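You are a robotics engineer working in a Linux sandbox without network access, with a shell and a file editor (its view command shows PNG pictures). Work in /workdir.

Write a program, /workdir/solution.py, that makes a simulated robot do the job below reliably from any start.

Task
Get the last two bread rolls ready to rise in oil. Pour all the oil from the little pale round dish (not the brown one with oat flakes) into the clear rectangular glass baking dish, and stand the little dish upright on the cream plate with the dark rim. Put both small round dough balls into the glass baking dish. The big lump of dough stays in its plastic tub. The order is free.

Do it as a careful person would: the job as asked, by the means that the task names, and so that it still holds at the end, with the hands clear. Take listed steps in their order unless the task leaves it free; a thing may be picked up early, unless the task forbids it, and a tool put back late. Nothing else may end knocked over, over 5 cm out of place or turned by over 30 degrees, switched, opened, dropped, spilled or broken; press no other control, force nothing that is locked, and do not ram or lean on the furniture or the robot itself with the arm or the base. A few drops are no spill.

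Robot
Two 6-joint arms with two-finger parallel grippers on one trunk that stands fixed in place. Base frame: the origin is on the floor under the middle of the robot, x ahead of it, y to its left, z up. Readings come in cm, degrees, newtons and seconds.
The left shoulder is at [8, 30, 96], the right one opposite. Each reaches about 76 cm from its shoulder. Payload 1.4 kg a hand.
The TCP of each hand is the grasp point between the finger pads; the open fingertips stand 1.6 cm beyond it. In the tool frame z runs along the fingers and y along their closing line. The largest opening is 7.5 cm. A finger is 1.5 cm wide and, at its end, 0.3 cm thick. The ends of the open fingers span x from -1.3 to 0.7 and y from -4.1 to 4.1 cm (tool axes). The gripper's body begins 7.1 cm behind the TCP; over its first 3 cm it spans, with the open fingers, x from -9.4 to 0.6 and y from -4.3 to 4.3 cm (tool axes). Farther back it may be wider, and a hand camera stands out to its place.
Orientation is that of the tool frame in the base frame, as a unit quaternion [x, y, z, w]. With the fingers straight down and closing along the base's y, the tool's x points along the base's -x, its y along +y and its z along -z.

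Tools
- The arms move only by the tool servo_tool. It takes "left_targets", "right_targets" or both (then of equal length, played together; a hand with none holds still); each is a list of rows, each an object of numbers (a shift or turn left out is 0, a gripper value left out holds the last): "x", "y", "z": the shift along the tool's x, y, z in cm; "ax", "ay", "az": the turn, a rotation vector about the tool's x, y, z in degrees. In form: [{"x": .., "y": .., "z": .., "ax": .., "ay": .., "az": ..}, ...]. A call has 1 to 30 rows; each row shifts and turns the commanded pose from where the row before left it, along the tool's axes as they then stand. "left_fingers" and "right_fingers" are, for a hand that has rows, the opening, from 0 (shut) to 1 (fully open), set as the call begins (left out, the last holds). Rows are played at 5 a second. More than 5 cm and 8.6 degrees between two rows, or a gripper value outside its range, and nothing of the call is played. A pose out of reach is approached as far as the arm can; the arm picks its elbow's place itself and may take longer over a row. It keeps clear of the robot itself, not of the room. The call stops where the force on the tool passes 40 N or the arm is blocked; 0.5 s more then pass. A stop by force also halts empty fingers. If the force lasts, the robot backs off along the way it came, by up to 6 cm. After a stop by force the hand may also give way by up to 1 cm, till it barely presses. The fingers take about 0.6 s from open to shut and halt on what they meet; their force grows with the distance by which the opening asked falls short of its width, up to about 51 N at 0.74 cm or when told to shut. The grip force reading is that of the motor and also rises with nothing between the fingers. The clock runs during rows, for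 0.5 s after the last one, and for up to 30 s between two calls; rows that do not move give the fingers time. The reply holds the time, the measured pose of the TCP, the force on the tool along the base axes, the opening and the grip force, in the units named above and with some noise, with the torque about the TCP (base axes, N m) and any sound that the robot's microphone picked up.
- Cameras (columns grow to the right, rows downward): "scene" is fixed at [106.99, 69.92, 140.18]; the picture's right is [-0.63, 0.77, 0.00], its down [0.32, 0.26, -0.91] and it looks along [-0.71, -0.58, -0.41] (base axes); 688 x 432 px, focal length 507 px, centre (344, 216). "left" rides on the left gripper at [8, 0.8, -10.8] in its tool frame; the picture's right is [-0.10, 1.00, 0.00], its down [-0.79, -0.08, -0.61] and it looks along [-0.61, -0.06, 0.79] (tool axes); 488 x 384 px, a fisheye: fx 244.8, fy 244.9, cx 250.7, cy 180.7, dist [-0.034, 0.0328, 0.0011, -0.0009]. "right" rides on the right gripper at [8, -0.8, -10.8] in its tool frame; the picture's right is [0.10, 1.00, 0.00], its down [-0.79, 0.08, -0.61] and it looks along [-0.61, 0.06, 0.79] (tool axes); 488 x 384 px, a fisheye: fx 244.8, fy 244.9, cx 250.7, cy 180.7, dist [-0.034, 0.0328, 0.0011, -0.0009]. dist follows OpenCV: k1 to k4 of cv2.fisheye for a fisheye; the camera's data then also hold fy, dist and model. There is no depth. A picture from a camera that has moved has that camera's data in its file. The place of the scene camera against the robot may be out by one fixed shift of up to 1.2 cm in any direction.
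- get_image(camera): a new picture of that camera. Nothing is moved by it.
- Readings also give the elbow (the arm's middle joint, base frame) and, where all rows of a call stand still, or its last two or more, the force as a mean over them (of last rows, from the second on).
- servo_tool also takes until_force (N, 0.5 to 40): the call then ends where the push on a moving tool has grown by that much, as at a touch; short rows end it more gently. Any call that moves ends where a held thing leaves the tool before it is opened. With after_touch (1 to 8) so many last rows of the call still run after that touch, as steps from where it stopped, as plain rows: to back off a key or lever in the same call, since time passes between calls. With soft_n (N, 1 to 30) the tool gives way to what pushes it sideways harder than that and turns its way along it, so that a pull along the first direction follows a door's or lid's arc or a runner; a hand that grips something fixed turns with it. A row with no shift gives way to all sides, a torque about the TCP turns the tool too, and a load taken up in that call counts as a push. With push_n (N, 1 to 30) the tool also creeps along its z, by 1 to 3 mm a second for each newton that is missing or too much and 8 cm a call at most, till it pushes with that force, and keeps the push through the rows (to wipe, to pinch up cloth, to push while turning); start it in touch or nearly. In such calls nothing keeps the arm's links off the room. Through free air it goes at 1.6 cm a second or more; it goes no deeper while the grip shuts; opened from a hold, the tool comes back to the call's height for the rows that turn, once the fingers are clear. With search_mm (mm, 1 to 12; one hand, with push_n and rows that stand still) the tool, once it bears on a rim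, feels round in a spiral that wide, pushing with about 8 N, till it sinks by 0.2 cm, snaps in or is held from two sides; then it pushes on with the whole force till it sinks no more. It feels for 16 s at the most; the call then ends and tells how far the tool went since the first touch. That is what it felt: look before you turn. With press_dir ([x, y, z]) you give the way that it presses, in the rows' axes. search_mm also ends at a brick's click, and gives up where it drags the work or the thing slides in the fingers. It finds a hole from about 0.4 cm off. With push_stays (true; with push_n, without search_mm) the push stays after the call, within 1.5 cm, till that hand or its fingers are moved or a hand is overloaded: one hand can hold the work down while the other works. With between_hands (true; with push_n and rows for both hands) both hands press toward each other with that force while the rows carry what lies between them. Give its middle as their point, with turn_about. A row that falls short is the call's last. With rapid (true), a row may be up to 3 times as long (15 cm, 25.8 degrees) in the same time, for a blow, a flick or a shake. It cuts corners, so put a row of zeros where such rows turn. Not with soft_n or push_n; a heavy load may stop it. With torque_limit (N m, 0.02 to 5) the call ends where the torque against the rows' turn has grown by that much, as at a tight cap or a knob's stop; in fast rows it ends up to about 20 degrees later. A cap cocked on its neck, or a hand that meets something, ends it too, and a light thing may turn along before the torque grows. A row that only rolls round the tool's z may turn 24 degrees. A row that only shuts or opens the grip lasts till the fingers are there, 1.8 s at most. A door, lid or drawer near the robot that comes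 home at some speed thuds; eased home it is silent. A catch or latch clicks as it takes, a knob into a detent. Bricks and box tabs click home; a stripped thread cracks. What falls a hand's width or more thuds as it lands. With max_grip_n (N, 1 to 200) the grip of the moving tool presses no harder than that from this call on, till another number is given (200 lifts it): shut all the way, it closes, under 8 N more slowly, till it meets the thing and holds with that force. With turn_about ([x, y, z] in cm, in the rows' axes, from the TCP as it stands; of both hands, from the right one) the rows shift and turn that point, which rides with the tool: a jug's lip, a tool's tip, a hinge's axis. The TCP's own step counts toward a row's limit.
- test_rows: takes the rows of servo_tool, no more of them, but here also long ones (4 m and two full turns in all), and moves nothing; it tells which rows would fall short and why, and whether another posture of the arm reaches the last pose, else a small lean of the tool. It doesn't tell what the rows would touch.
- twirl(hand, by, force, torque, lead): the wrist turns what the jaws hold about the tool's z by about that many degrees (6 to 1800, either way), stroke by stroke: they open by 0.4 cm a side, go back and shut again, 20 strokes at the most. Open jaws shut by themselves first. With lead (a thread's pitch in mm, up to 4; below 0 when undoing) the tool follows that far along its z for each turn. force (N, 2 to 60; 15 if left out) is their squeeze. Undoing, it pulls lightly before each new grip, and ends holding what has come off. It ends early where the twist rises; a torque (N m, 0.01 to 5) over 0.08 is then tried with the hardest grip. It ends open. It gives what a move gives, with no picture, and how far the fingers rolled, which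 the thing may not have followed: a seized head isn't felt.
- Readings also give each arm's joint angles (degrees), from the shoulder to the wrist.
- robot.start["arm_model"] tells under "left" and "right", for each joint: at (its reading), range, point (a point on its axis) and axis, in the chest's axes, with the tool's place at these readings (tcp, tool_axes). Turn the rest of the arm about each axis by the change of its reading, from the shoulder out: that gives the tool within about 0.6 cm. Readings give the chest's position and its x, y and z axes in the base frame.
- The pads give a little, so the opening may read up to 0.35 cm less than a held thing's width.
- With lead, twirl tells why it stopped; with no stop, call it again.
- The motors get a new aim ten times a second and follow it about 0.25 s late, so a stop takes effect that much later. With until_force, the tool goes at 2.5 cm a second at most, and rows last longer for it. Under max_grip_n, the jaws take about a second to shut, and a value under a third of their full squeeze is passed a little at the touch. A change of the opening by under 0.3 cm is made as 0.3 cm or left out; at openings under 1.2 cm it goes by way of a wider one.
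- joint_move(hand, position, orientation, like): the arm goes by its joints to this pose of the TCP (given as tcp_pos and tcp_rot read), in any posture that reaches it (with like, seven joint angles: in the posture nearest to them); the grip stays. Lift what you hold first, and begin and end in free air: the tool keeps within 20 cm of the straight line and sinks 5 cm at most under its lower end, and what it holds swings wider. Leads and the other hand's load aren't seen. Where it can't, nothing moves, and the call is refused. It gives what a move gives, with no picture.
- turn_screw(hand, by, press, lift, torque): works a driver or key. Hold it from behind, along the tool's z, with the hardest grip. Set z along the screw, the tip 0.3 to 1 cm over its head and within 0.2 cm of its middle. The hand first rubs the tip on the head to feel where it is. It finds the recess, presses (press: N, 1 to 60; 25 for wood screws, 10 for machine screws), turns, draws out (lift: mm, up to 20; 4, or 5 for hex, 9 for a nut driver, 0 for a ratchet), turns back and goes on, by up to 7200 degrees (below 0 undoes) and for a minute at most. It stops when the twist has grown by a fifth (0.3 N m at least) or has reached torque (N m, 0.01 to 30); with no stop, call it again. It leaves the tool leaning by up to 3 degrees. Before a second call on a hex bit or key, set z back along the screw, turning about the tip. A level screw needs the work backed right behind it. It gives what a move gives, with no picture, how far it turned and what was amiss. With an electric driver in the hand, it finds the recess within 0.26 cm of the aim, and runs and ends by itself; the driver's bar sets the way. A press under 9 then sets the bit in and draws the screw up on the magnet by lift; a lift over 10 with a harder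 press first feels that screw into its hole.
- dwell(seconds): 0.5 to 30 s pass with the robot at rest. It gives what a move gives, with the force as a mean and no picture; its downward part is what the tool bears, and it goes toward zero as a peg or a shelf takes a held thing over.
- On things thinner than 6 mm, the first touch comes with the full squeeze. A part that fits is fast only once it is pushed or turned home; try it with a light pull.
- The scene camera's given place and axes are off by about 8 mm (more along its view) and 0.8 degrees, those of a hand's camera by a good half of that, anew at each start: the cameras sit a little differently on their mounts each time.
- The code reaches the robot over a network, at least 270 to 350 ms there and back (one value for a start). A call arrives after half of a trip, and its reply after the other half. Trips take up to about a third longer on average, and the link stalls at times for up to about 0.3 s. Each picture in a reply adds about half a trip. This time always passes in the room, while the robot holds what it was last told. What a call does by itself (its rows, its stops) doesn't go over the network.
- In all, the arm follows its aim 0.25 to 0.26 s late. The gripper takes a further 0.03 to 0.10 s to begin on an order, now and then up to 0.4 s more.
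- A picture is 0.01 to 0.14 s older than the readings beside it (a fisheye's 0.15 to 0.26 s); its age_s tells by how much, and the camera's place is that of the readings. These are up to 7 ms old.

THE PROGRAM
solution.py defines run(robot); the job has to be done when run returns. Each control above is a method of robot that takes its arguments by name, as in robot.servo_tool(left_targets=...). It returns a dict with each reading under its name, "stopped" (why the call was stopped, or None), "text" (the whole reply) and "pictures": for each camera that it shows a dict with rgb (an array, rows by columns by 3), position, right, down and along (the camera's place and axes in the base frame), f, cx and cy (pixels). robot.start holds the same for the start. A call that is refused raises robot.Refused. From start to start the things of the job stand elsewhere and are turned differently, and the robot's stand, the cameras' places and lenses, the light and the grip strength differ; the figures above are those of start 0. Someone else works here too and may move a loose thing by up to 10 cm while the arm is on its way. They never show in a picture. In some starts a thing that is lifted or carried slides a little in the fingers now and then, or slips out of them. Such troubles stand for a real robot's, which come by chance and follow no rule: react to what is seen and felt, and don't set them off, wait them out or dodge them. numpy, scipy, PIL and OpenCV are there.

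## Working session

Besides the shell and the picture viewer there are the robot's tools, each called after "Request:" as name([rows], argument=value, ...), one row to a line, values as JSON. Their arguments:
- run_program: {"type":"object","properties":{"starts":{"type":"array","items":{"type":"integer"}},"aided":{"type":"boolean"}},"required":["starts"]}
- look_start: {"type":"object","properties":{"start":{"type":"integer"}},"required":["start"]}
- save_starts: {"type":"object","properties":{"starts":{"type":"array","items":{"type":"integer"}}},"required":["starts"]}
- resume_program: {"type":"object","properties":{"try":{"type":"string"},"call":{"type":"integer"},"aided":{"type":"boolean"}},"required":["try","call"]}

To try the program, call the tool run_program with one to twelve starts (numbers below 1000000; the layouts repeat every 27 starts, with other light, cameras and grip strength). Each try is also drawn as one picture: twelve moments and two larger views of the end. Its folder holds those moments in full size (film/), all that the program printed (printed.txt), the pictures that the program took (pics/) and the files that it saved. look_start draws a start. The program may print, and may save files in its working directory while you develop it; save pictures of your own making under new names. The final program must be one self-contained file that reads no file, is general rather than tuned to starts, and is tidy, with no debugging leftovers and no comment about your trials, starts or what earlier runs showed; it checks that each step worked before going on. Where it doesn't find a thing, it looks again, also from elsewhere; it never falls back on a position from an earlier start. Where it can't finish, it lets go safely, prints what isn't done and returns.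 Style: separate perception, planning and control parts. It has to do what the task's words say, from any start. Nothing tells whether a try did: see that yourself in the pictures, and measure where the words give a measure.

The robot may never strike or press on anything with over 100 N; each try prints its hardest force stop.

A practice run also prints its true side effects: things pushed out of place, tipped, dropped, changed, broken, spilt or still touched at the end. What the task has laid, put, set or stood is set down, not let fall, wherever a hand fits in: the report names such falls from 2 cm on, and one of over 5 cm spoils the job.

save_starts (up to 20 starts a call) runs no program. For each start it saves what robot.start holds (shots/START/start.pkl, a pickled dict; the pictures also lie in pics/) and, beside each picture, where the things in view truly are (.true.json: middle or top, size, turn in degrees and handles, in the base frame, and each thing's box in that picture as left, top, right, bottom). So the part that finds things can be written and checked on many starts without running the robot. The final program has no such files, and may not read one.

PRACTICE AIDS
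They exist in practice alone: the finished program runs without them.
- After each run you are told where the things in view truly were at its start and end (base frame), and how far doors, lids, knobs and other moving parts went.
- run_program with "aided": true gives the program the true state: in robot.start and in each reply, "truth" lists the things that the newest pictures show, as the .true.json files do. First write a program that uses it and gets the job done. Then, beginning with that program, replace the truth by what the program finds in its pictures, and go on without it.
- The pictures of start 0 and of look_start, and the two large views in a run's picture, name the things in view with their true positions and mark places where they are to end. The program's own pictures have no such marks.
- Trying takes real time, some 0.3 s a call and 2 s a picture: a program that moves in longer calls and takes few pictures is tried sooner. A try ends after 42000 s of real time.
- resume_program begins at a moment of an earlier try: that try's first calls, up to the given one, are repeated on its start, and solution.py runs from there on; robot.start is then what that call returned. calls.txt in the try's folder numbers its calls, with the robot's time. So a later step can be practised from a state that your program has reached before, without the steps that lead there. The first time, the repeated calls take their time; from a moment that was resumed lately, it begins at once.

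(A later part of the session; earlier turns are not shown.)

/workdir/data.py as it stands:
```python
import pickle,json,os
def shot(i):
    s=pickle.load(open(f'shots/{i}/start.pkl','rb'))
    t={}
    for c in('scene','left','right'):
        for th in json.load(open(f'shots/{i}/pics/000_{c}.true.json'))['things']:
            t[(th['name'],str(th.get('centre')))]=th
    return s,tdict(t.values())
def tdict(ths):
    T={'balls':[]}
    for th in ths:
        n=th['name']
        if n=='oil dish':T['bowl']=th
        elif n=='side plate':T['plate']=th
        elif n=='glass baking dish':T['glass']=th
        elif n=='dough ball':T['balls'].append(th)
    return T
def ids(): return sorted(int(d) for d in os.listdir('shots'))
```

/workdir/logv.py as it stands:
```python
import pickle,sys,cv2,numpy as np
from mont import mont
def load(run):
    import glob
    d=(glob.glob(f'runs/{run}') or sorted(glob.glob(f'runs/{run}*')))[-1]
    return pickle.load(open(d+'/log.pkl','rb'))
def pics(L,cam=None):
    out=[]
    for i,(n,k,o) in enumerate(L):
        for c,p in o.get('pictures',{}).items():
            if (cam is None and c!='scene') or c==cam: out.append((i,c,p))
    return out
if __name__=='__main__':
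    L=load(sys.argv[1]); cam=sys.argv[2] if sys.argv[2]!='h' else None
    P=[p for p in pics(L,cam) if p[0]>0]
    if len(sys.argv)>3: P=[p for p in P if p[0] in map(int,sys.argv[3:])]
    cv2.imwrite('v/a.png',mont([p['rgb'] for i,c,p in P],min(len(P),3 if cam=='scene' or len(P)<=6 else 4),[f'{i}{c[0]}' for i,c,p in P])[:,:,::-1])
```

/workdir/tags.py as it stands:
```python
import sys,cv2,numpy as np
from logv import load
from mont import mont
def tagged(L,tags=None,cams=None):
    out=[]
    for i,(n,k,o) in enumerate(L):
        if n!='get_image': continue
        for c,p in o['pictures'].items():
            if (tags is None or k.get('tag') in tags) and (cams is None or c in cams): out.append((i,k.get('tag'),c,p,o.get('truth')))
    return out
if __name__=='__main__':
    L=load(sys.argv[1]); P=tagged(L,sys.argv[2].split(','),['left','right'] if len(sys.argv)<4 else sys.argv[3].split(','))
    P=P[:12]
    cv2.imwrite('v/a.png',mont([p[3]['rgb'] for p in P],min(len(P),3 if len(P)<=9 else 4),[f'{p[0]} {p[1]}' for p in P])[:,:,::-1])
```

```bash
cd /workdir; cat src/c_plan.py src/d_ctrl.py
```

```text
PINCH_LEAN, PINCH_DEPTH, PINCH_OPENING = 50.0, 1.3, 2.6
CARRY_LIFT, POUR_TILT = 7.7, 112.0


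class Kinematics:
    """Joint model of one arm, for whole batches of poses."""
    STRAIGHT_ELBOW = 20.0

    def __init__(self, start, hand):
        model = start["arm_model"][hand]
        chest = np.array(start["chest position"])
        used = np.linalg.norm(model["axis"], axis=1) > 0.5
        self.home = np.array(model["at"])[used]
        self.limits = np.array(model["range"])[used]
        self.limits[2, 0] = self.STRAIGHT_ELBOW
        self.points = np.array(model["point"])[used] + chest
        self.axes = unit(np.array(model["axis"])[used])
        self.tool = pose(model["tcp"] + chest, rot(rotvec(np.array(model["tool_axes"]).T)))
        self.base = self.points[0, :2]

    def heading(self, position):
        position = np.asarray(position)
        return np.degrees(np.arctan2(position[..., 1] - self.base[1], position[..., 0] - self.base[0]))

    def forward(self, joints):
        frame = np.tile(np.eye(4), (len(joints), 1, 1))
        points, axes = [], []
        for point, axis, angle in zip(self.points, self.axes, (joints - self.home).T):
            points.append(frame[:, :3, :3] @ point + frame[:, :3, 3])
            axes.append(frame[:, :3, :3] @ axis)
            turn = rot(angle[:, None] * axis)
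            frame = frame @ pose(point - turn @ point, turn)
        return frame @ self.tool, np.stack(points, 1), np.stack(axes, 1)

    def solve(self, poses):
        joints = np.tile([0.0, 30, 85, 30, 90, 0], (len(poses), 1))
        joints[:, 0] = self.heading(poses[:, :3, 3]) * self.axes[0, 2]
        for _ in range(18):
            now, points, axes = self.forward(joints)
            turn = np.radians(rotvec(poses[:, :3, :3] @ now[:, :3, :3].transpose(0, 2, 1)))
            error = np.concatenate([poses[:, :3, 3] - now[:, :3, 3], 20 * turn], 1)
            jacobian = np.concatenate([np.cross(axes, now[:, None, :3, 3] - points), 20 * axes], 2)
            normal = jacobian @ jacobian.transpose(0, 2, 1) + np.eye(6)
            step = np.degrees(np.linalg.solve(normal, jacobian @ error[..., None])[..., 0])
            step *= 30 / np.maximum(30, np.abs(step).max(1, keepdims=True))
            joints = np.clip(joints + step, self.limits[:, 0] - 5, self.limits[:, 1] + 5)
        return joints, np.linalg.norm(error, axis=1)

    def margin(self, poses):
        """Degrees left to the nearest joint limit; negative when out of reach."""
        poses = np.asarray(poses)
        joints, error = self.solve(poses.reshape(-1, 4, 4))
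        left = np.minimum(joints - self.limits[:, 0], self.limits[:, 1] - joints).min(1)
        return np.where(error < 0.1, left, -10 - error).reshape(poses.shape[:-2])


def hand_points(opening):
    """Points on the fingers, the gripper's body and the camera, in the tool frame."""
    sections = np.array([[1.6, -0.7, 0.4, 0.3], [0, -1.3, 0.7, 0.6], [-2, -3.0, 0.8, 1.2],
                         [-4.5, -5.5, 1.0, 2.2], [-6, -9.4, 1.0, 2.6], [-7.1, -9.4, 1.0, 2.6]])
    points = []
    for z in np.linspace(1.6, -7.1, 9):
        back, front, thick = (np.interp(-z, -sections[:, 0], column) for column in sections[:, 1:].T)
        points += itertools.product(np.linspace(back, front, 3),
                                    [s * (opening / 2 + t) for s in (-1, 1) for t in (0, thick)], [z])
    points += itertools.product([-9.4, -4.4, 0.6], [-4.3, 0, 4.3], [-7.1, -10.1])
    points += itertools.product([-7.4, -1.4], [-3, 3], [-13, -16, -20])
    points += itertools.product([2, 4, 6], [0], [-11.7])
    points += [(8.7 + x, y, -11.7 + z) for x, z in ((1.5, 0), (-1.5, 0), (0, 1.5), (0, -1.5)) for y in (-1.9, 1.9)]
    return np.array(points)


PINCHING_HAND = hand_points(0.5)


def glass_clearance(points, glass):
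    local = apply(inverse(glass_frame(glass)), points)
    above = local[..., 2] - GLASS_HEIGHT
    inside = depth_in_glass(points, glass) - 0.7 - 1.4 * np.clip(-above / GLASS_HEIGHT, 0, 1)
    outside = rounded_box_distance(local[..., :2], (GLASS_HANDLE, GLASS_RIM[1] + 0.7), 6.5)
    return corner_distance(np.maximum(inside, outside), above)


def column_clearance(points, place, radius, height):
    return corner_distance(np.linalg.norm(points[..., :2] - place[:2], axis=-1) - radius,
                           points[..., 2] - WORKTOP - height)


def corner_distance(sideways, above):
    return np.hypot(np.maximum(sideways, 0), np.maximum(above, 0)) + np.minimum(np.maximum(sideways, above), 0)


def clearance(poses, points, glass=None, bowl=None, plate=None, balls=()):
    """Least distance between the given things and the tool's points, for each pose."""
    placed = apply(poses, points)
    columns = [(bowl, BOWL_RADIUS, BOWL_HEIGHT + PLATE_FLOOR), (plate, PLATE_RADIUS, PLATE_HEIGHT)]
    columns += [(ball, BALL_RADIUS + 0.2, 2 * BALL_MIDDLE + GLASS_FLOOR) for ball in balls]
    rooms = [column_clearance(placed, *column) for column in columns if column[0] is not None]
    if glass is not None:
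        rooms.append(glass_clearance(placed, glass))
    return np.min(rooms, axis=(0, -1))


def grid(*axes):
    return np.array(list(itertools.product(*axes)), float)


def spin(degrees):
    return rot(np.multiply.outer(degrees, UP))


def bowl_pinch(side):
    """Tool pose that pinches the bowl's wall on one side, in the bowl's frame (rim centre, x ahead)."""
    slope, lean = np.radians(BOWL_SLOPE), np.radians(PINCH_LEAN)
    across = np.array([0, np.cos(slope), -side * np.sin(slope)])
    along = -np.cos(lean) * up_the_wall(side) + np.sin(lean) * np.array([1.0, 0, 0])
    position = np.array([-0.6, side * (BOWL_RADIUS - BOWL_WALL / 2), 0]) - (PINCH_DEPTH - 1.35) * up_the_wall(side)
    return pose(position, np.column_stack([np.cross(across, along), across, along]))


def up_the_wall(side):
    return np.array([0, side * np.sin(np.radians(BOWL_SLOPE)), np.cos(np.radians(BOWL_SLOPE))])


def bowl_points():
    rings = [(BOWL_RADIUS, 0), (3.5, -2), (2.2, -BOWL_HEIGHT)]
    return np.concatenate([spin(np.arange(0, 360, 22.5)) @ [radius, 0, z] for radius, z in rings])


def plan_bowl_pick(kinematics, world, side):
    """The bowl's heading for the pinch, and the room that the hand has there."""
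    swing = np.arange(-60, 61, 7.5)
    headings = kinematics.heading(world.bowl) + side * 15 + swing
    poses = pose([*world.bowl, WORKTOP + BOWL_HEIGHT], spin(headings)) @ bowl_pinch(side)
    room = clearance(poses, hand_points(PINCH_OPENING), world.glass, None, world.plate, world.balls)
    margin = np.minimum(kinematics.margin(poses), kinematics.margin(shifted(poses, CARRY_LIFT * UP)))
    score = np.where(margin > 3, np.minimum(room, 4) + 0.1 * np.minimum(margin, 15) - 0.01 * np.abs(swing), -np.inf)
    best = np.argmax(score)
    return headings[best], room[best] if margin[best] > 3 else -np.inf


def pour_poses(option, tilts, in_bowl):
    """Tool poses that tip the bowl over one point of its rim, as low as the glass dish allows."""
    x, y, first_heading, last_heading, direction = option
    lip = BOWL_RADIUS * spin(direction)[:, 0]
    headings = np.interp(tilts, [15, POUR_TILT], [first_heading, last_heading])
    axes = spin(headings) @ rot(np.outer(tilts, np.cross(UP, unit(lip))))
    bowl = pose(np.array([x, y, 0]) - axes @ lip, axes)
    lowest = apply(bowl, np.concatenate([bowl_points(), apply(in_bowl, PINCHING_HAND)]))[..., 2].min(1)
    return shifted(bowl, np.outer(WORKTOP + GLASS_HEIGHT + 2.2 - lowest, UP)) @ in_bowl


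def plan_pour(kinematics, glass, in_bowl):
    """Where and how to tip the bowl, and how far the oil then lands from the glass dish's wall."""
    side = np.sign(in_bowl[1, 3])
    choices = grid(np.arange(-10, 10.1, 2), np.arange(-6, 6.1, 2), (15, 40), (0, 15, 30), (95, 110, 125))
    places = apply(glass_frame(glass), choices[:, :3] * [1, 1, 0])[:, :2]
    headings = kinematics.heading(places)[:, None] + side * choices[:, 2:4]
    options = np.column_stack([places, headings, -side * choices[:, 4]])
    toward = spin(options[:, 2] + options[:, 4])[:, :2, 0]
    room = np.minimum(depth_in_glass(places - 1.5 * toward, glass), depth_in_glass(places + 2.5 * toward, glass))
    order = np.argsort(-room)
    for group in np.array_split(order, 8):
        poses = [pour_poses(option, np.linspace(0, POUR_TILT, 5), in_bowl) for option in options[group]]
        margin = kinematics.margin(poses).min(1)
        if margin.max() > 5:
            best = group[np.argmax(np.where(margin > 5, room[group] + 0.1 * np.minimum(margin, 15), -np.inf))]
            return options[best], room[best]
    return None, -np.inf


def plan_bowl_place(kinematics, world, in_bowl):
    """The bowl's pose on the plate, near its middle, and the room that the hand has there."""
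    side = np.sign(in_bowl[1, 3])
    choices = grid(np.arange(-60, 61, 7.5), (0, 0.75, 1.5, 2.25))
    heading = kinematics.heading(world.plate)
    middle = np.array([*world.plate, WORKTOP + PLATE_FLOOR + BOWL_HEIGHT])
    bowls = pose(middle - np.outer(choices[:, 1], spin(heading)[:, 0]), spin(heading + side * 25 + choices[:, 0]))
    poses = bowls @ in_bowl
    room = clearance(poses, hand_points(PINCH_OPENING), world.glass, balls=world.balls)
    margin = kinematics.margin(poses)
    score = np.minimum(room, 4) + 0.15 * np.minimum(margin, 20) - 0.01 * np.abs(choices[:, 0]) - 0.8 * choices[:, 1]
    best = np.argmax(np.where(margin > 3, score, -np.inf))
    return bowls[best], room[best] if margin[best] > 3 else -np.inf


def rate_oil_job(kinematics, world, side, full):
    """How comfortably one arm, pinching on one side, picks up, pours and sets down."""
    rating = min(plan_bowl_pick(kinematics, world, side)[1], 3.0)
    if rating < 0.3:
        return -np.inf
    if full:
        rating += min(plan_pour(kinematics, world.glass, bowl_pinch(side))[1], 8.0)
    return rating + np.clip(plan_bowl_place(kinematics, world, bowl_pinch(side))[1], -6.0, 3.0)


def plan_ball_pick(kinematics, world, ball, opening):
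    """Tool pose round the ball, and the room that the hand has there."""
    middle = np.array([*ball, WORKTOP + BALL_MIDDLE])
    choices = grid(np.arange(-45, 46, 15), np.arange(5, 56, 5), np.arange(-90, 91, 15))
    axes = tool_axes(kinematics.heading(middle) + choices[:, 0], choices[:, 1], choices[:, 2])
    points = hand_points(opening)
    fingers = points[:, 2] > -7.2
    lift = np.maximum(0, WORKTOP + 0.6 - apply(pose(middle, axes), points[fingers])[..., 2].min(1))
    poses = pose(middle + axes[:, :, 2] * (lift / axes[:, 2, 2])[:, None], axes)
    others = [other for other in world.balls if distance(other, ball) > BALL_RADIUS]
    room = np.minimum(clearance(poses, points, world.glass, world.bowl, world.plate, others),
                      apply(poses, points[~fingers])[..., 2].min(1) - WORKTOP + 0.5)
    margin = kinematics.margin(poses)
    score = (2 * np.minimum(room, 2.0) - 3 * np.maximum(lift - 0.5, 0) + 0.15 * np.minimum(margin, 15)
             - np.abs(choices - [0, 20, 0]) @ [0.01, 0.02, 0.005])
    best = np.argmax(np.where(margin > 3, score, -np.inf))
    print('ball pick', choices[best], 'room %.1f lift %.1f margin %.1f' % (room[best], lift[best], margin[best]))
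    return poses[best], room[best] if margin[best] > 3 else -np.inf


def plan_ball_place(kinematics, world, picked, in_tool, opening):
    """Tool pose that rests the ball on the glass dish's floor, much as it lay, and the room there."""
    choices = grid(np.arange(-10, 10.1, 2.5), (-3, 0, 3), np.arange(10, 51, 5), np.arange(-90, 91, 15))
    places = apply(glass_frame(world.glass), choices[:, :3] * [1, 1, 0] + [0, 0, GLASS_FLOOR + BALL_MIDDLE])
    axes = tool_axes(kinematics.heading(places), choices[:, 2], choices[:, 3])
    tipped = np.degrees(np.arccos(np.clip(axes[:, 2] @ picked[2, :3], -1, 1)))
    places, axes, tipped = (values[tipped < 35] for values in (places, axes, tipped))
    poses, points = pose(places - axes @ in_tool, axes), hand_points(opening)
    lift = np.maximum(0, WORKTOP + GLASS_FLOOR + 0.4 - apply(poses, points)[..., 2].min(1))
    poses = shifted(poses, np.outer(lift, UP))
    room = np.minimum(clearance(poses, points, world.glass, world.bowl, world.plate, world.balls),
                      depth_in_glass(places, world.glass) - 2 - BALL_RADIUS)
    for other in world.balls:
        room = np.minimum(room, np.linalg.norm(places[:, :2] - other, axis=1) - 2 * BALL_RADIUS)
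    margin = kinematics.margin(poses)
    score = 2 * np.minimum(room, 3.0) - 3 * lift + 0.15 * np.minimum(margin, 15) - 0.04 * tipped
    if not any(depth_in_glass(other, world.glass) > 0 for other in world.balls):
        score += 0.15 * np.minimum(np.linalg.norm(places[:, :2] - world.glass[:2], axis=1), 5.0)
    best = np.argmax(np.where(margin > 3, score, -np.inf))
    print('ball place', places[best], 'room %.1f lift %.1f margin %.1f tipped %.0f' % (room[best], lift[best], margin[best], tipped[best]))
    return poses[best], room[best] if margin[best] > 3 else -np.inf


def viewpoint(kinematics, target, back, height, tilt):
    """Tool pose from which the hand's camera looks down on the target, past the fingertips."""
    heading = kinematics.heading(target)
    reach = np.clip(distance(target, kinematics.base) - back, 24.0, 46.0)
    position = np.array([*kinematics.base, WORKTOP + height]) + reach * spin(heading)[:, 0]
    return reachable_near(kinematics, pose(position, tool_axes(heading, tilt)))


def reachable_near(kinematics, goal, need=5.0):
    """The goal, tilted outward about the TCP as little as is needed to reach it."""
    axis = rot([0, 0, kinematics.heading(goal[:3, 3])]) @ np.array([0, -1.0, 0])
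    options = pose(goal[:3, 3], rot(np.outer(np.arange(0, 41, 2.0), axis)) @ goal[:3, :3])
    margin = kinematics.margin(options)
    return options[np.argmax(np.minimum(margin, need))]


def eased_path(waypoints, speed, turn_speed):
    """Poses at the row rate along straight legs, starting and ending gently."""
    legs = [max(np.linalg.norm(b[:3, 3] - a[:3, 3]) / speed,
                np.linalg.norm(rotvec(a[:3, :3].T @ b[:3, :3])) / turn_speed, 1e-6)
            for a, b in zip(waypoints, waypoints[1:])]
    knots = np.concatenate([[0], np.cumsum(legs)])
    count = int(np.ceil(knots[-1] * 5 * np.pi / 2)) + 1
    path = []
    for time in knots[-1] * (1 - np.cos(np.linspace(0, np.pi, count + 1)[1:])) / 2:
        leg = min(np.searchsorted(knots, time, "right") - 1, len(legs) - 1)
        a, b, part = waypoints[leg], waypoints[leg + 1], (time - knots[leg]) / legs[leg]
        path.append(pose(a[:3, 3] + part * (b[:3, 3] - a[:3, 3]),
                         a[:3, :3] @ rot(part * rotvec(a[:3, :3].T @ b[:3, :3]))))
    return path


class Arm:
    """Moves one hand through poses in the base frame and keeps its readings."""

    def __init__(self, robot, hand):
        self.robot, self.hand = robot, hand
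        self.side = 1 if hand == "left" else -1
        self.kinematics = Kinematics(robot.start, hand)
        self.read(robot.start)
        self.aim = self.pose

    def read(self, reply):
        axes = Rotation.from_quat(reply[self.hand + "_tcp_rot"]).as_matrix()
        self.pose = pose(reply[self.hand + "_tcp_pos"], axes)
        self.opening = reply[self.hand + "_gripper_width"]
        self.stopped = reply["stopped"]
        self.reply = reply

    def play(self, path, opening=None, **options):
        steps = [inverse(a) @ b for a, b in zip([self.aim, *path], path)]
        rows = [dict(zip(("x", "y", "z", "ax", "ay", "az"), map(float, [*step[:3, 3], *rotvec(step[:3, :3])])))
                for step in steps]
        if opening is not None:
            options[self.hand + "_fingers"] = float(opening / FULL_OPENING)
        for first in range(0, len(rows), 30):
            self.read(self.robot.servo_tool(**{self.hand + "_targets": rows[first:first + 30]}, **options))
            if self.stopped:
                break
        lag = inverse(path[-1]) @ self.pose
        arrived = not self.stopped and np.linalg.norm(lag[:3, 3]) < 2.5 and np.linalg.norm(rotvec(lag[:3, :3])) < 5
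        self.aim = path[-1] if arrived else self.pose
        r = self.reply  # DEBUG
        print('  %s t=%.1f aim %s lag %s %s open %.2f F %s %s' % (self.hand, r['time_s'], path[-1][:3, 3], self.pose[:3, 3] - path[-1][:3, 3], rotvec(self.pose[:3, :3] @ path[-1][:3, :3].T), self.opening, r[self.hand + '_wrist_force'], self.stopped or ''))  # DEBUG
        return arrived

    def move(self, *waypoints, speed=18.0, turn_speed=38.0, **options):
        return self.play(eased_path([self.aim, *waypoints], speed, turn_speed), **options)

    def ahead_of(self, goal):
        """The aim that takes the hand to the goal while the joints lag as they do now."""
        return pose(goal[:3, 3] + self.aim[:3, 3] - self.pose[:3, 3],
                    goal[:3, :3] @ self.pose[:3, :3].T @ self.aim[:3, :3])

    def settle(self, goal, tolerance=0.2, tries=3):
        for _ in range(tries):
            if np.linalg.norm(goal[:3, 3] - self.pose[:3, 3]) > tolerance:
                self.move(self.ahead_of(goal), speed=4.0, turn_speed=10.0)

    def grip(self, opening, rows=4, **options):
        return self.play([self.aim] * rows, opening, **options)
```

```bash
cd /workdir; cat src/e_aided.py rec.py dev.py
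```

```text
np.set_printoptions(precision=2, suppress=True, linewidth=200)


def run(robot):
    robot = Rec(robot)
    import contextlib
    try:
        with open('dbg.txt', 'w') as f, contextlib.redirect_stdout(f):
            go(robot)
    finally:
        robot.save()


def go(robot):
    L, R = Arm(robot, 'left'), Arm(robot, 'right')
    W = World()
    T = {}

    def pic(tag, *cams):
        for c in cams:
            r = robot.get_image(camera=c if isinstance(c, str) else c.hand)
            robot.log[-1][1]['tag'] = tag
            balls = []
            for t in r['truth']:
                if t['name'] == 'dough ball':
                    balls.append(t)
                else:
                    T[t['name']] = t
            if len(balls) == 2:
                T['balls'] = balls
        g = T['glass baking dish']
        W.glass = np.array([*g['centre'][:2], (g['yaw'] + 90) % 180 - 90])
        W.bowl = np.array(T['oil dish']['centre'][:2]); W.plate = np.array(T['side plate']['centre'][:2])
        W.balls = [np.array(t['centre'][:2]) for t in T['balls']]
        b = T['oil dish']
        print('TRUTH', tag, 'bowl', b['centre'], b['tilt'], 'balls', [t['centre'] for t in T['balls']], 'glass', W.glass, 'plate', W.plate)

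    def park(a):
        a.move(reachable_near(a.kinematics, pose([28, a.side * 46, 112], tool_axes(a.side * 5, 20))), opening=7.5)

    pic('first', 'scene')
    for a in L, R:
        if a.pose[2, 3] < 99:
            a.move(shifted(a.pose, (99 - a.pose[2, 3]) * UP))
    L.move(viewpoint(L.kinematics, W.glass[:2] + [0, 6], 18, 25, 22))
    pic('survey_glass', L)
    park(L)
    R.move(viewpoint(R.kinematics, W.bowl, 5, 20, 20))
    pic('survey_bowl', R, 'scene')
    rates = {(a, s): rate_oil_job(a.kinematics, W, s, True) + 0.1 * (s == a.side) + 0.3 * (a is R) for a in (L, R) for s in (-1, 1)}
    print({(a.hand, s): round(float(v), 1) for (a, s), v in rates.items()})
    A, side = max(rates, key=rates.get)
    O = L if A is R else R
    if A is L:
        park(R)
    G = bowl_pinch(side)
    for k in range(4):
        seen = W.bowl
        h, room = plan_bowl_pick(A.kinematics, W, side)
        print('pick', A.hand, side, h - A.kinematics.heading(W.bowl), room)
        B = pose([*W.bowl, 93], spin(h))
        up = B[:3, :3] @ up_the_wall(side)
        A.move(shifted(B @ G, 9 * UP), opening=PINCH_OPENING)
        A.move(shifted(B @ G, 5.5 * up))
        pic('bowl_hover', A)
        if distance(seen, W.bowl) > 0.5:
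            continue
        A.move(shifted(B @ G, 2.5 * up), speed=6)
        A.settle(shifted(B @ G, 2.5 * up), 0.3, 1)
        pic('bowl_near', A)
        if distance(seen, W.bowl) < 0.5:
            break
    A.move(A.ahead_of(shifted(B @ G, 0.3 * up)), speed=4)
    A.settle(B @ G)
    pic('bowl_at', A)
    A.grip(0, 5)
    pic('bowl_pinched', A)
    A.move(shifted(B @ G, CARRY_LIFT * UP), speed=6)
    pic('bowl_lifted', A, 'scene')
    option, room = plan_pour(A.kinematics, W.glass, G)
    print('pour', option, room)
    path = list(pour_poses(option, np.linspace(0, POUR_TILT, 57), G))
    A.move(path[0], speed=10)
    pic('pour0', A, O, 'scene')
    A.play(path[1:15])
    pic('pour28', 'scene')
    A.play(path[15:])
    robot.dwell(seconds=3)
    pic('pour_end', A, 'scene')
    A.play(path[-3::-3] + [path[0]])
    P, room = plan_bowl_place(A.kinematics, W, G)
    print('place', P[:3, 3], room)
    A.move(reachable_near(A.kinematics, shifted(P @ G, 7.5 * UP)))
    pic('plate_high', A)
    P, room = plan_bowl_place(A.kinematics, W, G)
    A.move(reachable_near(A.kinematics, shifted(P @ G, 3.5 * UP)))
    pic('plate_hover', A)
    A.move(A.ahead_of(P @ G), speed=3)
    A.settle(P @ G, 0.3, 2)
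    pic('plate_at', A)
    A.grip(PINCH_OPENING)
    up = P[:3, :3] @ up_the_wall(side)
    A.move(reachable_near(A.kinematics, shifted(P @ G, 4.5 * up)), speed=6)
    pic('plate_left', A)
    A.move(reachable_near(A.kinematics, shifted(P @ G, 9 * UP)), viewpoint(A.kinematics, W.plate, 14, 20, 20), opening=7.5)
    pic('plate_check', A, 'scene')
    if A is R:
        park(R)
    L.move(viewpoint(L.kinematics, W.glass[:2] + [0, 6], 18, 25, 22))
    pic('survey_balls', L)
    for k in range(5):
        balls = sorted([b for b in W.balls if depth_in_glass(b, W.glass) < 0], key=lambda b: b[0])
        if not balls:
            break
        ball = balls[0]
        P, room = plan_ball_pick(L.kinematics, W, ball, 6.6)
        L.move(reachable_near(L.kinematics, shifted(P, 9 * UP)), opening=6.6)
        pic('ball_hover', L)
        L.move(reachable_near(L.kinematics, shifted(P, 4.5 * UP)))
        pic('ball_near', L)
        if min(distance(b, ball) for b in W.balls) > 0.5:
            L.move(reachable_near(L.kinematics, shifted(P, 9 * UP)))
            continue
        L.move(L.ahead_of(shifted(P, 0.3 * UP)), speed=6)
        L.settle(P, 0.3)
        pic('ball_at', L)
        L.grip(4.0)
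        picked = L.pose
        in_tool = apply(inverse(L.pose), [[*ball, WORKTOP + BALL_MIDDLE]])[0]
        L.move(reachable_near(L.kinematics, shifted(P, 8 * UP)), speed=10)
        pic('ball_lifted', L)
        W.balls = [b for b in W.balls if distance(b, ball) > 3]
        Q, room = plan_ball_place(L.kinematics, W, picked, in_tool, 6.0)
        L.move(reachable_near(L.kinematics, shifted(Q, 7.5 * UP)))
        pic('ball_over', L)
        L.move(Q, speed=8)
        L.settle(Q, 0.4, 1)
        pic('ball_down', L)
        L.grip(6.0)
        L.move(reachable_near(L.kinematics, shifted(Q, 8 * UP)), speed=10)
        L.move(viewpoint(L.kinematics, W.glass[:2] + [0, 6], 18, 25, 22), opening=7.5)
        pic('survey_after', L, 'scene')
import pickle as _pk
class Rec:
    """development only: logs every call and reply"""
    def __init__(s,r):
        s._r=r; s.start=r.start; s.Refused=r.Refused; s.log=[('start',{},r.start)]
    def __getattr__(s,n):
        f=getattr(s._r,n)
        def g(*a,**k):
            o=f(*a,**k); s.log.append((n,dict(k,_a=a),o)); return o
        return g
    def save(s):
        _pk.dump(s.log,open('log.pkl','wb'))
import numpy as np,cv2,glob,pickle,sys
np.set_printoptions(precision=2,suppress=True,linewidth=200)
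from logv import load
from tags import tagged
from mont import mont
from data import tdict,shot
def build(*names):
    g={}
    import sys,types
    m=types.ModuleType('sol'); sys.modules['sol']=m
    exec('\n'.join(open(f'src/{n}.py').read() for n in names),m.__dict__)
    return m
def frames(pat,tags=None,cams=None):
    """yields dict per picture with the last readings"""
    for d in sorted(glob.glob(f'runs/{pat}')):
        try: L=pickle.load(open(d+'/log.pkl','rb'))
        except FileNotFoundError: continue
        last=L[0][2]; T={'balls':[]}
        for i,(n,k,o) in enumerate(L):
            if n in('servo_tool','dwell','joint_move'): last=o
            if n!='get_image': continue
            t=tdict(o.get('truth') or [])
            T=dict(T,**{a:b for a,b in t.items() if a!='balls' or len(b)==2})
            for c,p in o['pictures'].items():
                if (tags is None or k.get('tag') in tags) and (cams is None or c in cams):
                    yield dict(run=d[5:],i=i,tag=k.get('tag'),cam=c,pic=p,T=T,read=last,name=d.split('start')[1]+' '+str(k.get('tag'))+' '+c[0])
def tcp(S,f,hand=None):
    from scipy.spatial.transform import Rotation
    h=hand or f['cam']
    return S.pose(f['read'][h+'_tcp_pos'],Rotation.from_quat(f['read'][h+'_tcp_rot']).as_matrix())
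def dots(im,uv,sc=1,col=(0,255,0),off=(0,0)):
    for a,b in (uv-off+0.5)*sc-0.5:
        cv2.line(im,tuple(np.round(a*16).astype(int).tolist()),tuple(np.round((a+(b-a)*0.6)*16).astype(int).tolist()),col,1,cv2.LINE_AA,4)
def crop(rgb,uvs,size=150,sc=3,cols=((0,255,0),(255,0,0),(0,255,255))):
    c=uvs[0].reshape(-1,2); c=(c.min(0)+c.max(0))/2
    o=np.round(c-size/2).astype(int)
    im=cv2.warpAffine(rgb,np.float32([[sc,0,-o[0]*sc+(sc-1)/2],[0,sc,-o[1]*sc+(sc-1)/2]]),(int(size*sc),int(size*sc)),flags=cv2.INTER_CUBIC)
    for uv,col in zip(uvs,cols): dots(im,uv,sc,col,o)
    return im
def show(ims,cols,labels=None,name='a'): cv2.imwrite(f'v/{name}.png',mont(ims,cols,labels)[:,:,::-1])
```

```bash
cd /workdir; for f in ev_hand.py ev_scene.py ev_anchor.py ev_held.py ev_close.py data.py mont.py logv.py; do echo "#### $f"; cat $f; done; ls runs; ls runs/007_start0
```

```text
#### ev_hand.py
from dev import *
import time
from scipy.spatial.transform import Rotation
S=build('a_geom','c_plan','b0_view','b1_find')
mounts={}
def handview(f):
    key=(f['run'],f['cam']); h=f['cam']
    if key not in mounts:
        s=pickle.load(open(f'runs/{f["run"]}/log.pkl','rb'))[0][2]
        T=S.pose(s[h+'_tcp_pos'],Rotation.from_quat(s[h+'_tcp_rot']).as_matrix()); V=S.View(s['pictures'][h])
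        m,q=S.fit_mount(V,T,s[h+'_gripper_width']); mounts[key]=(S.inverse(T)@V.frame,m)
    n,m=mounts[key]; V=S.View(f['pic']); V.tool=V.frame@S.inverse(n); V.frame=V.tool@m
    return V
AREA=((28,-45),(80,65))
def ov(V,s,shape): return V.project(S.placed(s.frame,shape.outline((S.inverse(s.frame)@V.frame)[:3,3])*s.size))
if __name__=='__main__':
  ims=[];lab=[]
  for f in frames('007*',sys.argv[1].split(','),['left','right']):
    V=handview(f); T=f['T']; line='%-18s'%f['name']; im=V.rgb.copy()
    for nm,shape in (('glass',S.GLASS),('plate',S.PLATE),('bowl',S.BOWL),('balls',S.BALL)):
        if nm not in sys.argv[2]: continue
        ss=sorted([S.refine(V,shape,c) for c in S.candidates(V,shape,AREA if nm!='glass' else ((35,-30),(75,55)),5)],key=lambda s:-s.match)
        tr=[np.array(t['centre'][:2]) for t in (T[nm] if nm=='balls' else [T[nm]] if nm in T else [])]
        good=[[s for s in ss if S.distance(s.place,t)<6] for t in tr]; bad=[s for s in ss if all(S.distance(s.place,t)>=6 for t in tr)]
        line+=' | %s '%nm[:2]+' '.join('%.2f(%4.1f %4.1f)'%(g[0].match,*(g[0].place[:2]-t))+('[%4.1f %4.1f]'%tuple(g[0].frame[:2,2]*57.3) if nm!='balls' else '') if g else 'MISSING' for g,t in zip(good,tr))+' x%.2f'%(bad[0].match if bad else 0)
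        for s in ss[:2 if nm=='balls' else 1]: dots(im,ov(V,s,shape),1,(0,200,0))
    print(line,flush=True); ims.append(im[:260]);lab.append(f['name'])
  show(ims[:16],4,lab)
#### ev_scene.py
from dev import *
import time
S=build('a_geom','c_plan','b0_view','b1_find')
AREA=((28,-45),(80,65))
def colour(V,s,shape):
    pts=np.concatenate([S.arc(r,0,count=8)[:,0] for r in (0.5,1.0,1.4)])
    c=S.sample(V.lab,V.project(S.apply(s.frame,pts))[None])[0]
    m=np.median(c,0); return np.array([m[0],np.hypot(m[1],m[2]),np.degrees(np.arctan2(m[2],m[1])),c[:,0].std()])
R={}
for i in range(40):
    s,T=shot(i); V=S.View(s['pictures']['scene']); line='%2d'%i
    for nm,shape in (('glass',S.GLASS),('plate',S.PLATE),('bowl',S.BOWL),('balls',S.BALL)):
        t0=time.time()
        ss=sorted([S.refine(V,shape,c) for c in S.candidates(V,shape,AREA if nm!='glass' else ((35,-30),(75,55)),5)],key=lambda s:-s.match)
        dt=time.time()-t0
        tr=[np.array(t['centre'][:2]) for t in (T[nm] if nm=='balls' else [T[nm]] if nm in T else [])]
        good=[[s for s in ss if S.distance(s.place,t)<4] for t in tr]; bad=[s for s in ss if all(S.distance(s.place,t)>=4 for t in tr)]
        line+=' | %s '%nm+' '.join('%.2f(%4.1f %4.1f)'%(g[0].match,*(g[0].place[:2]-t)) if g else 'MISSING' for g,t in zip(good,tr))+' x%.2f'%(bad[0].match if bad else 0)
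        R.setdefault(nm,[]).extend([[*(g[0].place[:2]-t),g[0].match,g[0].size,dt,*colour(V,g[0],shape),*t] for g,t in zip(good,tr) if g])
    print(line,flush=True)
for k,v in R.items(): v=np.array(v); print(k,'mean',v.mean(0),'\n   sd',v.std(0),'\n   min',v.min(0),'\n   max',v.max(0))
#### ev_anchor.py
from dev import *
from scipy import optimize
S=build('a_geom','c_plan','b0_view','b1_find')
rng=np.random.default_rng(1); out={}
def best(V,shape,t,r=7):
    ss=[S.refine(V,shape,c) for c in S.candidates(V,shape,(t-r,t+r),2)]
    return max(ss,key=lambda s:s.match) if ss else None
for i in range(40):
    s,T=shot(i); V=S.View(s['pictures']['scene']); F0=V.frame.copy(); A=[]
    for nm,shape,t,sig in [('bowl',S.BOWL,T['bowl'],0.5),('plate',S.PLATE,T['plate'],0.8)]+[('ball',S.BALL,b,1.5) for b in T['balls']]:
        c=np.array(t['centre'][:2]); g=best(V,shape,c)
        if g and g.match>0.55: A.append((nm,np.array([*c,90+shape.height]),V.project(g.frame[:3,3]),sig))
    gt=np.array([*T['glass']['centre'][:2],(T['glass']['yaw']+90)%180-90])
    for mode in ('exact','bp','bpb'):
        use=[(p+(mode!='exact')*sig*rng.standard_normal(3)*[1,1,0],px,sig) for nm,p,px,sig in A if mode!='bp' or nm!='ball']
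        def res(v):
            V.frame=F0@S.pose(v[:3],S.rot(v[3:]))
            return np.concatenate([v/[.8,.8,1.2,.8,.8,.8]]+[(V.project(p)-px)*np.linalg.norm(p-F0[:3,3])/V.focal/sig/0.7 for p,px,sig in use])
        v=optimize.least_squares(res,np.zeros(6),loss='soft_l1').x; res(v)
        g=S.refine(V,S.GLASS,gt); out.setdefault(mode,[]).append([*(g.place-gt),g.match])
        V.frame=F0
for k,v in out.items(): v=np.array(v); print(k,v.mean(0),v.std(0),np.abs(v).max(0),v[:,3].min())
#### ev_held.py
from ev_hand import *
import time
ims=[];lab=[]
for f in frames('007*',['bowl_hover','bowl_pinched','bowl_lifted','pour0','pour_end','plate_high','plate_at'],['left','right']):
    T=f['T']
    if f['tag']=='bowl_hover':
        hand=f['cam']; V=handview(f); s=S.refine(V,S.BOWL,[*T['bowl']['centre'][:2],0]); B=s.frame; I=None; continue
    if f['cam']!=hand: continue
    V=handview(f)
    if I is None:
        I=S.inverse(V.tool)@B; h=V.tool[:3,2]; I=I@S.pose(axes=S.spin(np.degrees(np.arctan2(h[1],h[0])))); I0=I
    t0=time.time(); I,m=S.fit_held_bowl(V,I); W=V.tool@I
    n=B[:3,:3].T@W[:3,2]; c=W[:3,3]-1.5*W[:3,2]
    print('%-20s %.2f tilt %5.1f true %3d  moved %s %s  pos err %s %.1fs'%(f['name'],m,np.degrees(np.arccos(n[2])),T['bowl']['tilt'],I[:3,3]-I0[:3,3],S.rotvec(I0[:3,:3].T@I[:3,:3]).round(),c-T['bowl']['centre'],time.time()-t0))
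    if f['tag']!='pour0': ims.append(crop(V.rgb,[V.project(S.placed(W,S.bowl_outline((S.inverse(W)@V.frame)[:3,3])))],160,1.5));lab.append(f['name'])
show(ims,10 if 0 else 5,lab)
im=cv2.imread('v/a.png'); h=im.shape[0]//2; cv2.imwrite('v/a.png',np.hstack([im[:h],im[h:]]))
#### ev_close.py
from ev_hand import *
ims=[];lab=[]
def colour(V,s):
    pts=np.concatenate([S.arc(r,0,count=10)[:,0] for r in (0.4,0.8,1.2,1.6)])
    c=S.sample(V.lab,V.project(S.apply(s.frame,pts))[None])[0]
    m=np.median(c,0); return np.array([m[0],np.hypot(m[1],m[2]),np.degrees(np.arctan2(m[2],m[1])),c[:,0].std()])
for f in frames('007*',['plate_high','plate_hover','plate_check'],['left','right']):
    V=handview(f); t=np.array(f['T']['plate']['centre'][:2])
    ss=sorted([S.refine(V,S.PLATE,c) for c in S.candidates(V,S.PLATE,(t-13,t+13),3)],key=lambda s:-s.match); s=ss[0]
    line='%-20s %.2f read err %s tilt %s'%(f['name'],s.match,s.frame[:3,3]-[*t,91.8],(s.frame[:2,2]*57.3).round(1))
    im=V.rgb.copy(); dots(im,ov(V,s,S.PLATE))
    if f['tag']=='plate_check':
        b=max([S.refine(V,S.BOWL,c,0.4) for c in S.candidates(V,S.BOWL,(t-13,t+13),3,0.4)],key=lambda s:s.match); dots(im,ov(V,b,S.BOWL),1,(255,0,0))
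        line+=' bowl %.2f %s'%(b.match,b.place[:2]-f['T']['bowl']['centre'][:2])
    print(line); 
    if f['tag']!='plate_hover': ims.append(im[:230]);lab.append(f['name'])
show(ims,4,lab)
seen=set()
for f in frames('007*',['ball_hover','ball_near','ball_at'],['left']):
    V=handview(f); p=V.tool[:3,3]; t=np.array(min(f['T']['balls'],key=lambda b:S.distance(b['centre'],p))['centre'])
    key=(f['run'],f['tag'],t[0]//8)
    if key in seen: continue
    seen.add(key)
    ss=sorted([S.refine(V,S.BALL,c) for c in S.candidates(V,S.BALL,(t[:2]-6,t[:2]+6),2)],key=lambda s:-s.match); s=ss[0]
    r=s.frame[:3,3]-V.frame[:3,3]
    print('%-18s x=%2.0f %.2f read err %s size %.2f  size by plane %.3f col %s'%(f['name'],t[0],s.match,s.frame[:3,3]-[*t[:2],91.75],s.size,s.size*(91.75-V.frame[2,3])/r[2],colour(V,s).round()))
#### data.py
import pickle,json,os
def shot(i):
    s=pickle.load(open(f'shots/{i}/start.pkl','rb'))
    t={}
    for c in('scene','left','right'):
        for th in json.load(open(f'shots/{i}/pics/000_{c}.true.json'))['things']:
            t[(th['name'],str(th.get('centre')))]=th
    return s,tdict(t.values())
def tdict(ths):
    T={'balls':[]}
    for th in ths:
        n=th['name']
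        if n=='oil dish':T['bowl']=th
        elif n=='side plate':T['plate']=th
        elif n=='glass baking dish':T['glass']=th
        elif n=='dough ball':T['balls'].append(th)
    return T
def ids(): return sorted(int(d) for d in os.listdir('shots'))
#### mont.py
import pickle,sys,numpy as np,cv2
def mont(ims,cols,labels=None):
    h,w=ims[0].shape[:2]
    rows=(len(ims)+cols-1)//cols
    o=np.zeros((rows*h,cols*w,3),np.uint8)
    for k,im in enumerate(ims):
        im=im.copy()
        if labels: cv2.putText(im,str(labels[k]),(5,20),0,0.7,(255,255,0),2)
        o[k//cols*h:k//cols*h+h,k%cols*w:k%cols*w+w]=im
    return o
if __name__=='__main__':
    cam=sys.argv[1]; ids=[int(a) for a in sys.argv[3:]]
    ims=[pickle.load(open(f'shots/{i}/start.pkl','rb'))['pictures'][cam]['rgb'] for i in ids]
    cv2.imwrite(sys.argv[2],mont(ims,3 if cam=='scene' else 4,ids)[:,:,::-1])
#### logv.py
import pickle,sys,cv2,numpy as np
from mont import mont
def load(run):
    import glob
    d=(glob.glob(f'runs/{run}') or sorted(glob.glob(f'runs/{run}*')))[-1]
    return pickle.load(open(d+'/log.pkl','rb'))
def pics(L,cam=None):
    out=[]
    for i,(n,k,o) in enumerate(L):
        for c,p in o.get('pictures',{}).items():
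            if (cam is None and c!='scene') or c==cam: out.append((i,c,p))
    return out
if __name__=='__main__':
    L=load(sys.argv[1]); cam=sys.argv[2] if sys.argv[2]!='h' else None
    P=[p for p in pics(L,cam) if p[0]>0]
    if len(sys.argv)>3: P=[p for p in P if p[0] in map(int,sys.argv[3:])]
    cv2.imwrite('v/a.png',mont([p['rgb'] for i,c,p in P],min(len(P),3 if cam=='scene' or len(P)<=6 else 4),[f'{i}{c[0]}' for i,c,p in P])[:,:,::-1])
003_start17
004_start4
005_start4
006_start4
007_start0
007_start10
007_start14
007_start17
007_start19
007_start2
007_start22
007_start3
008_start3
009_start3
010_start3
011_start22
calls.txt
dbg.txt
film
film.png
log.pkl
pics
printed.txt
solution.py
```

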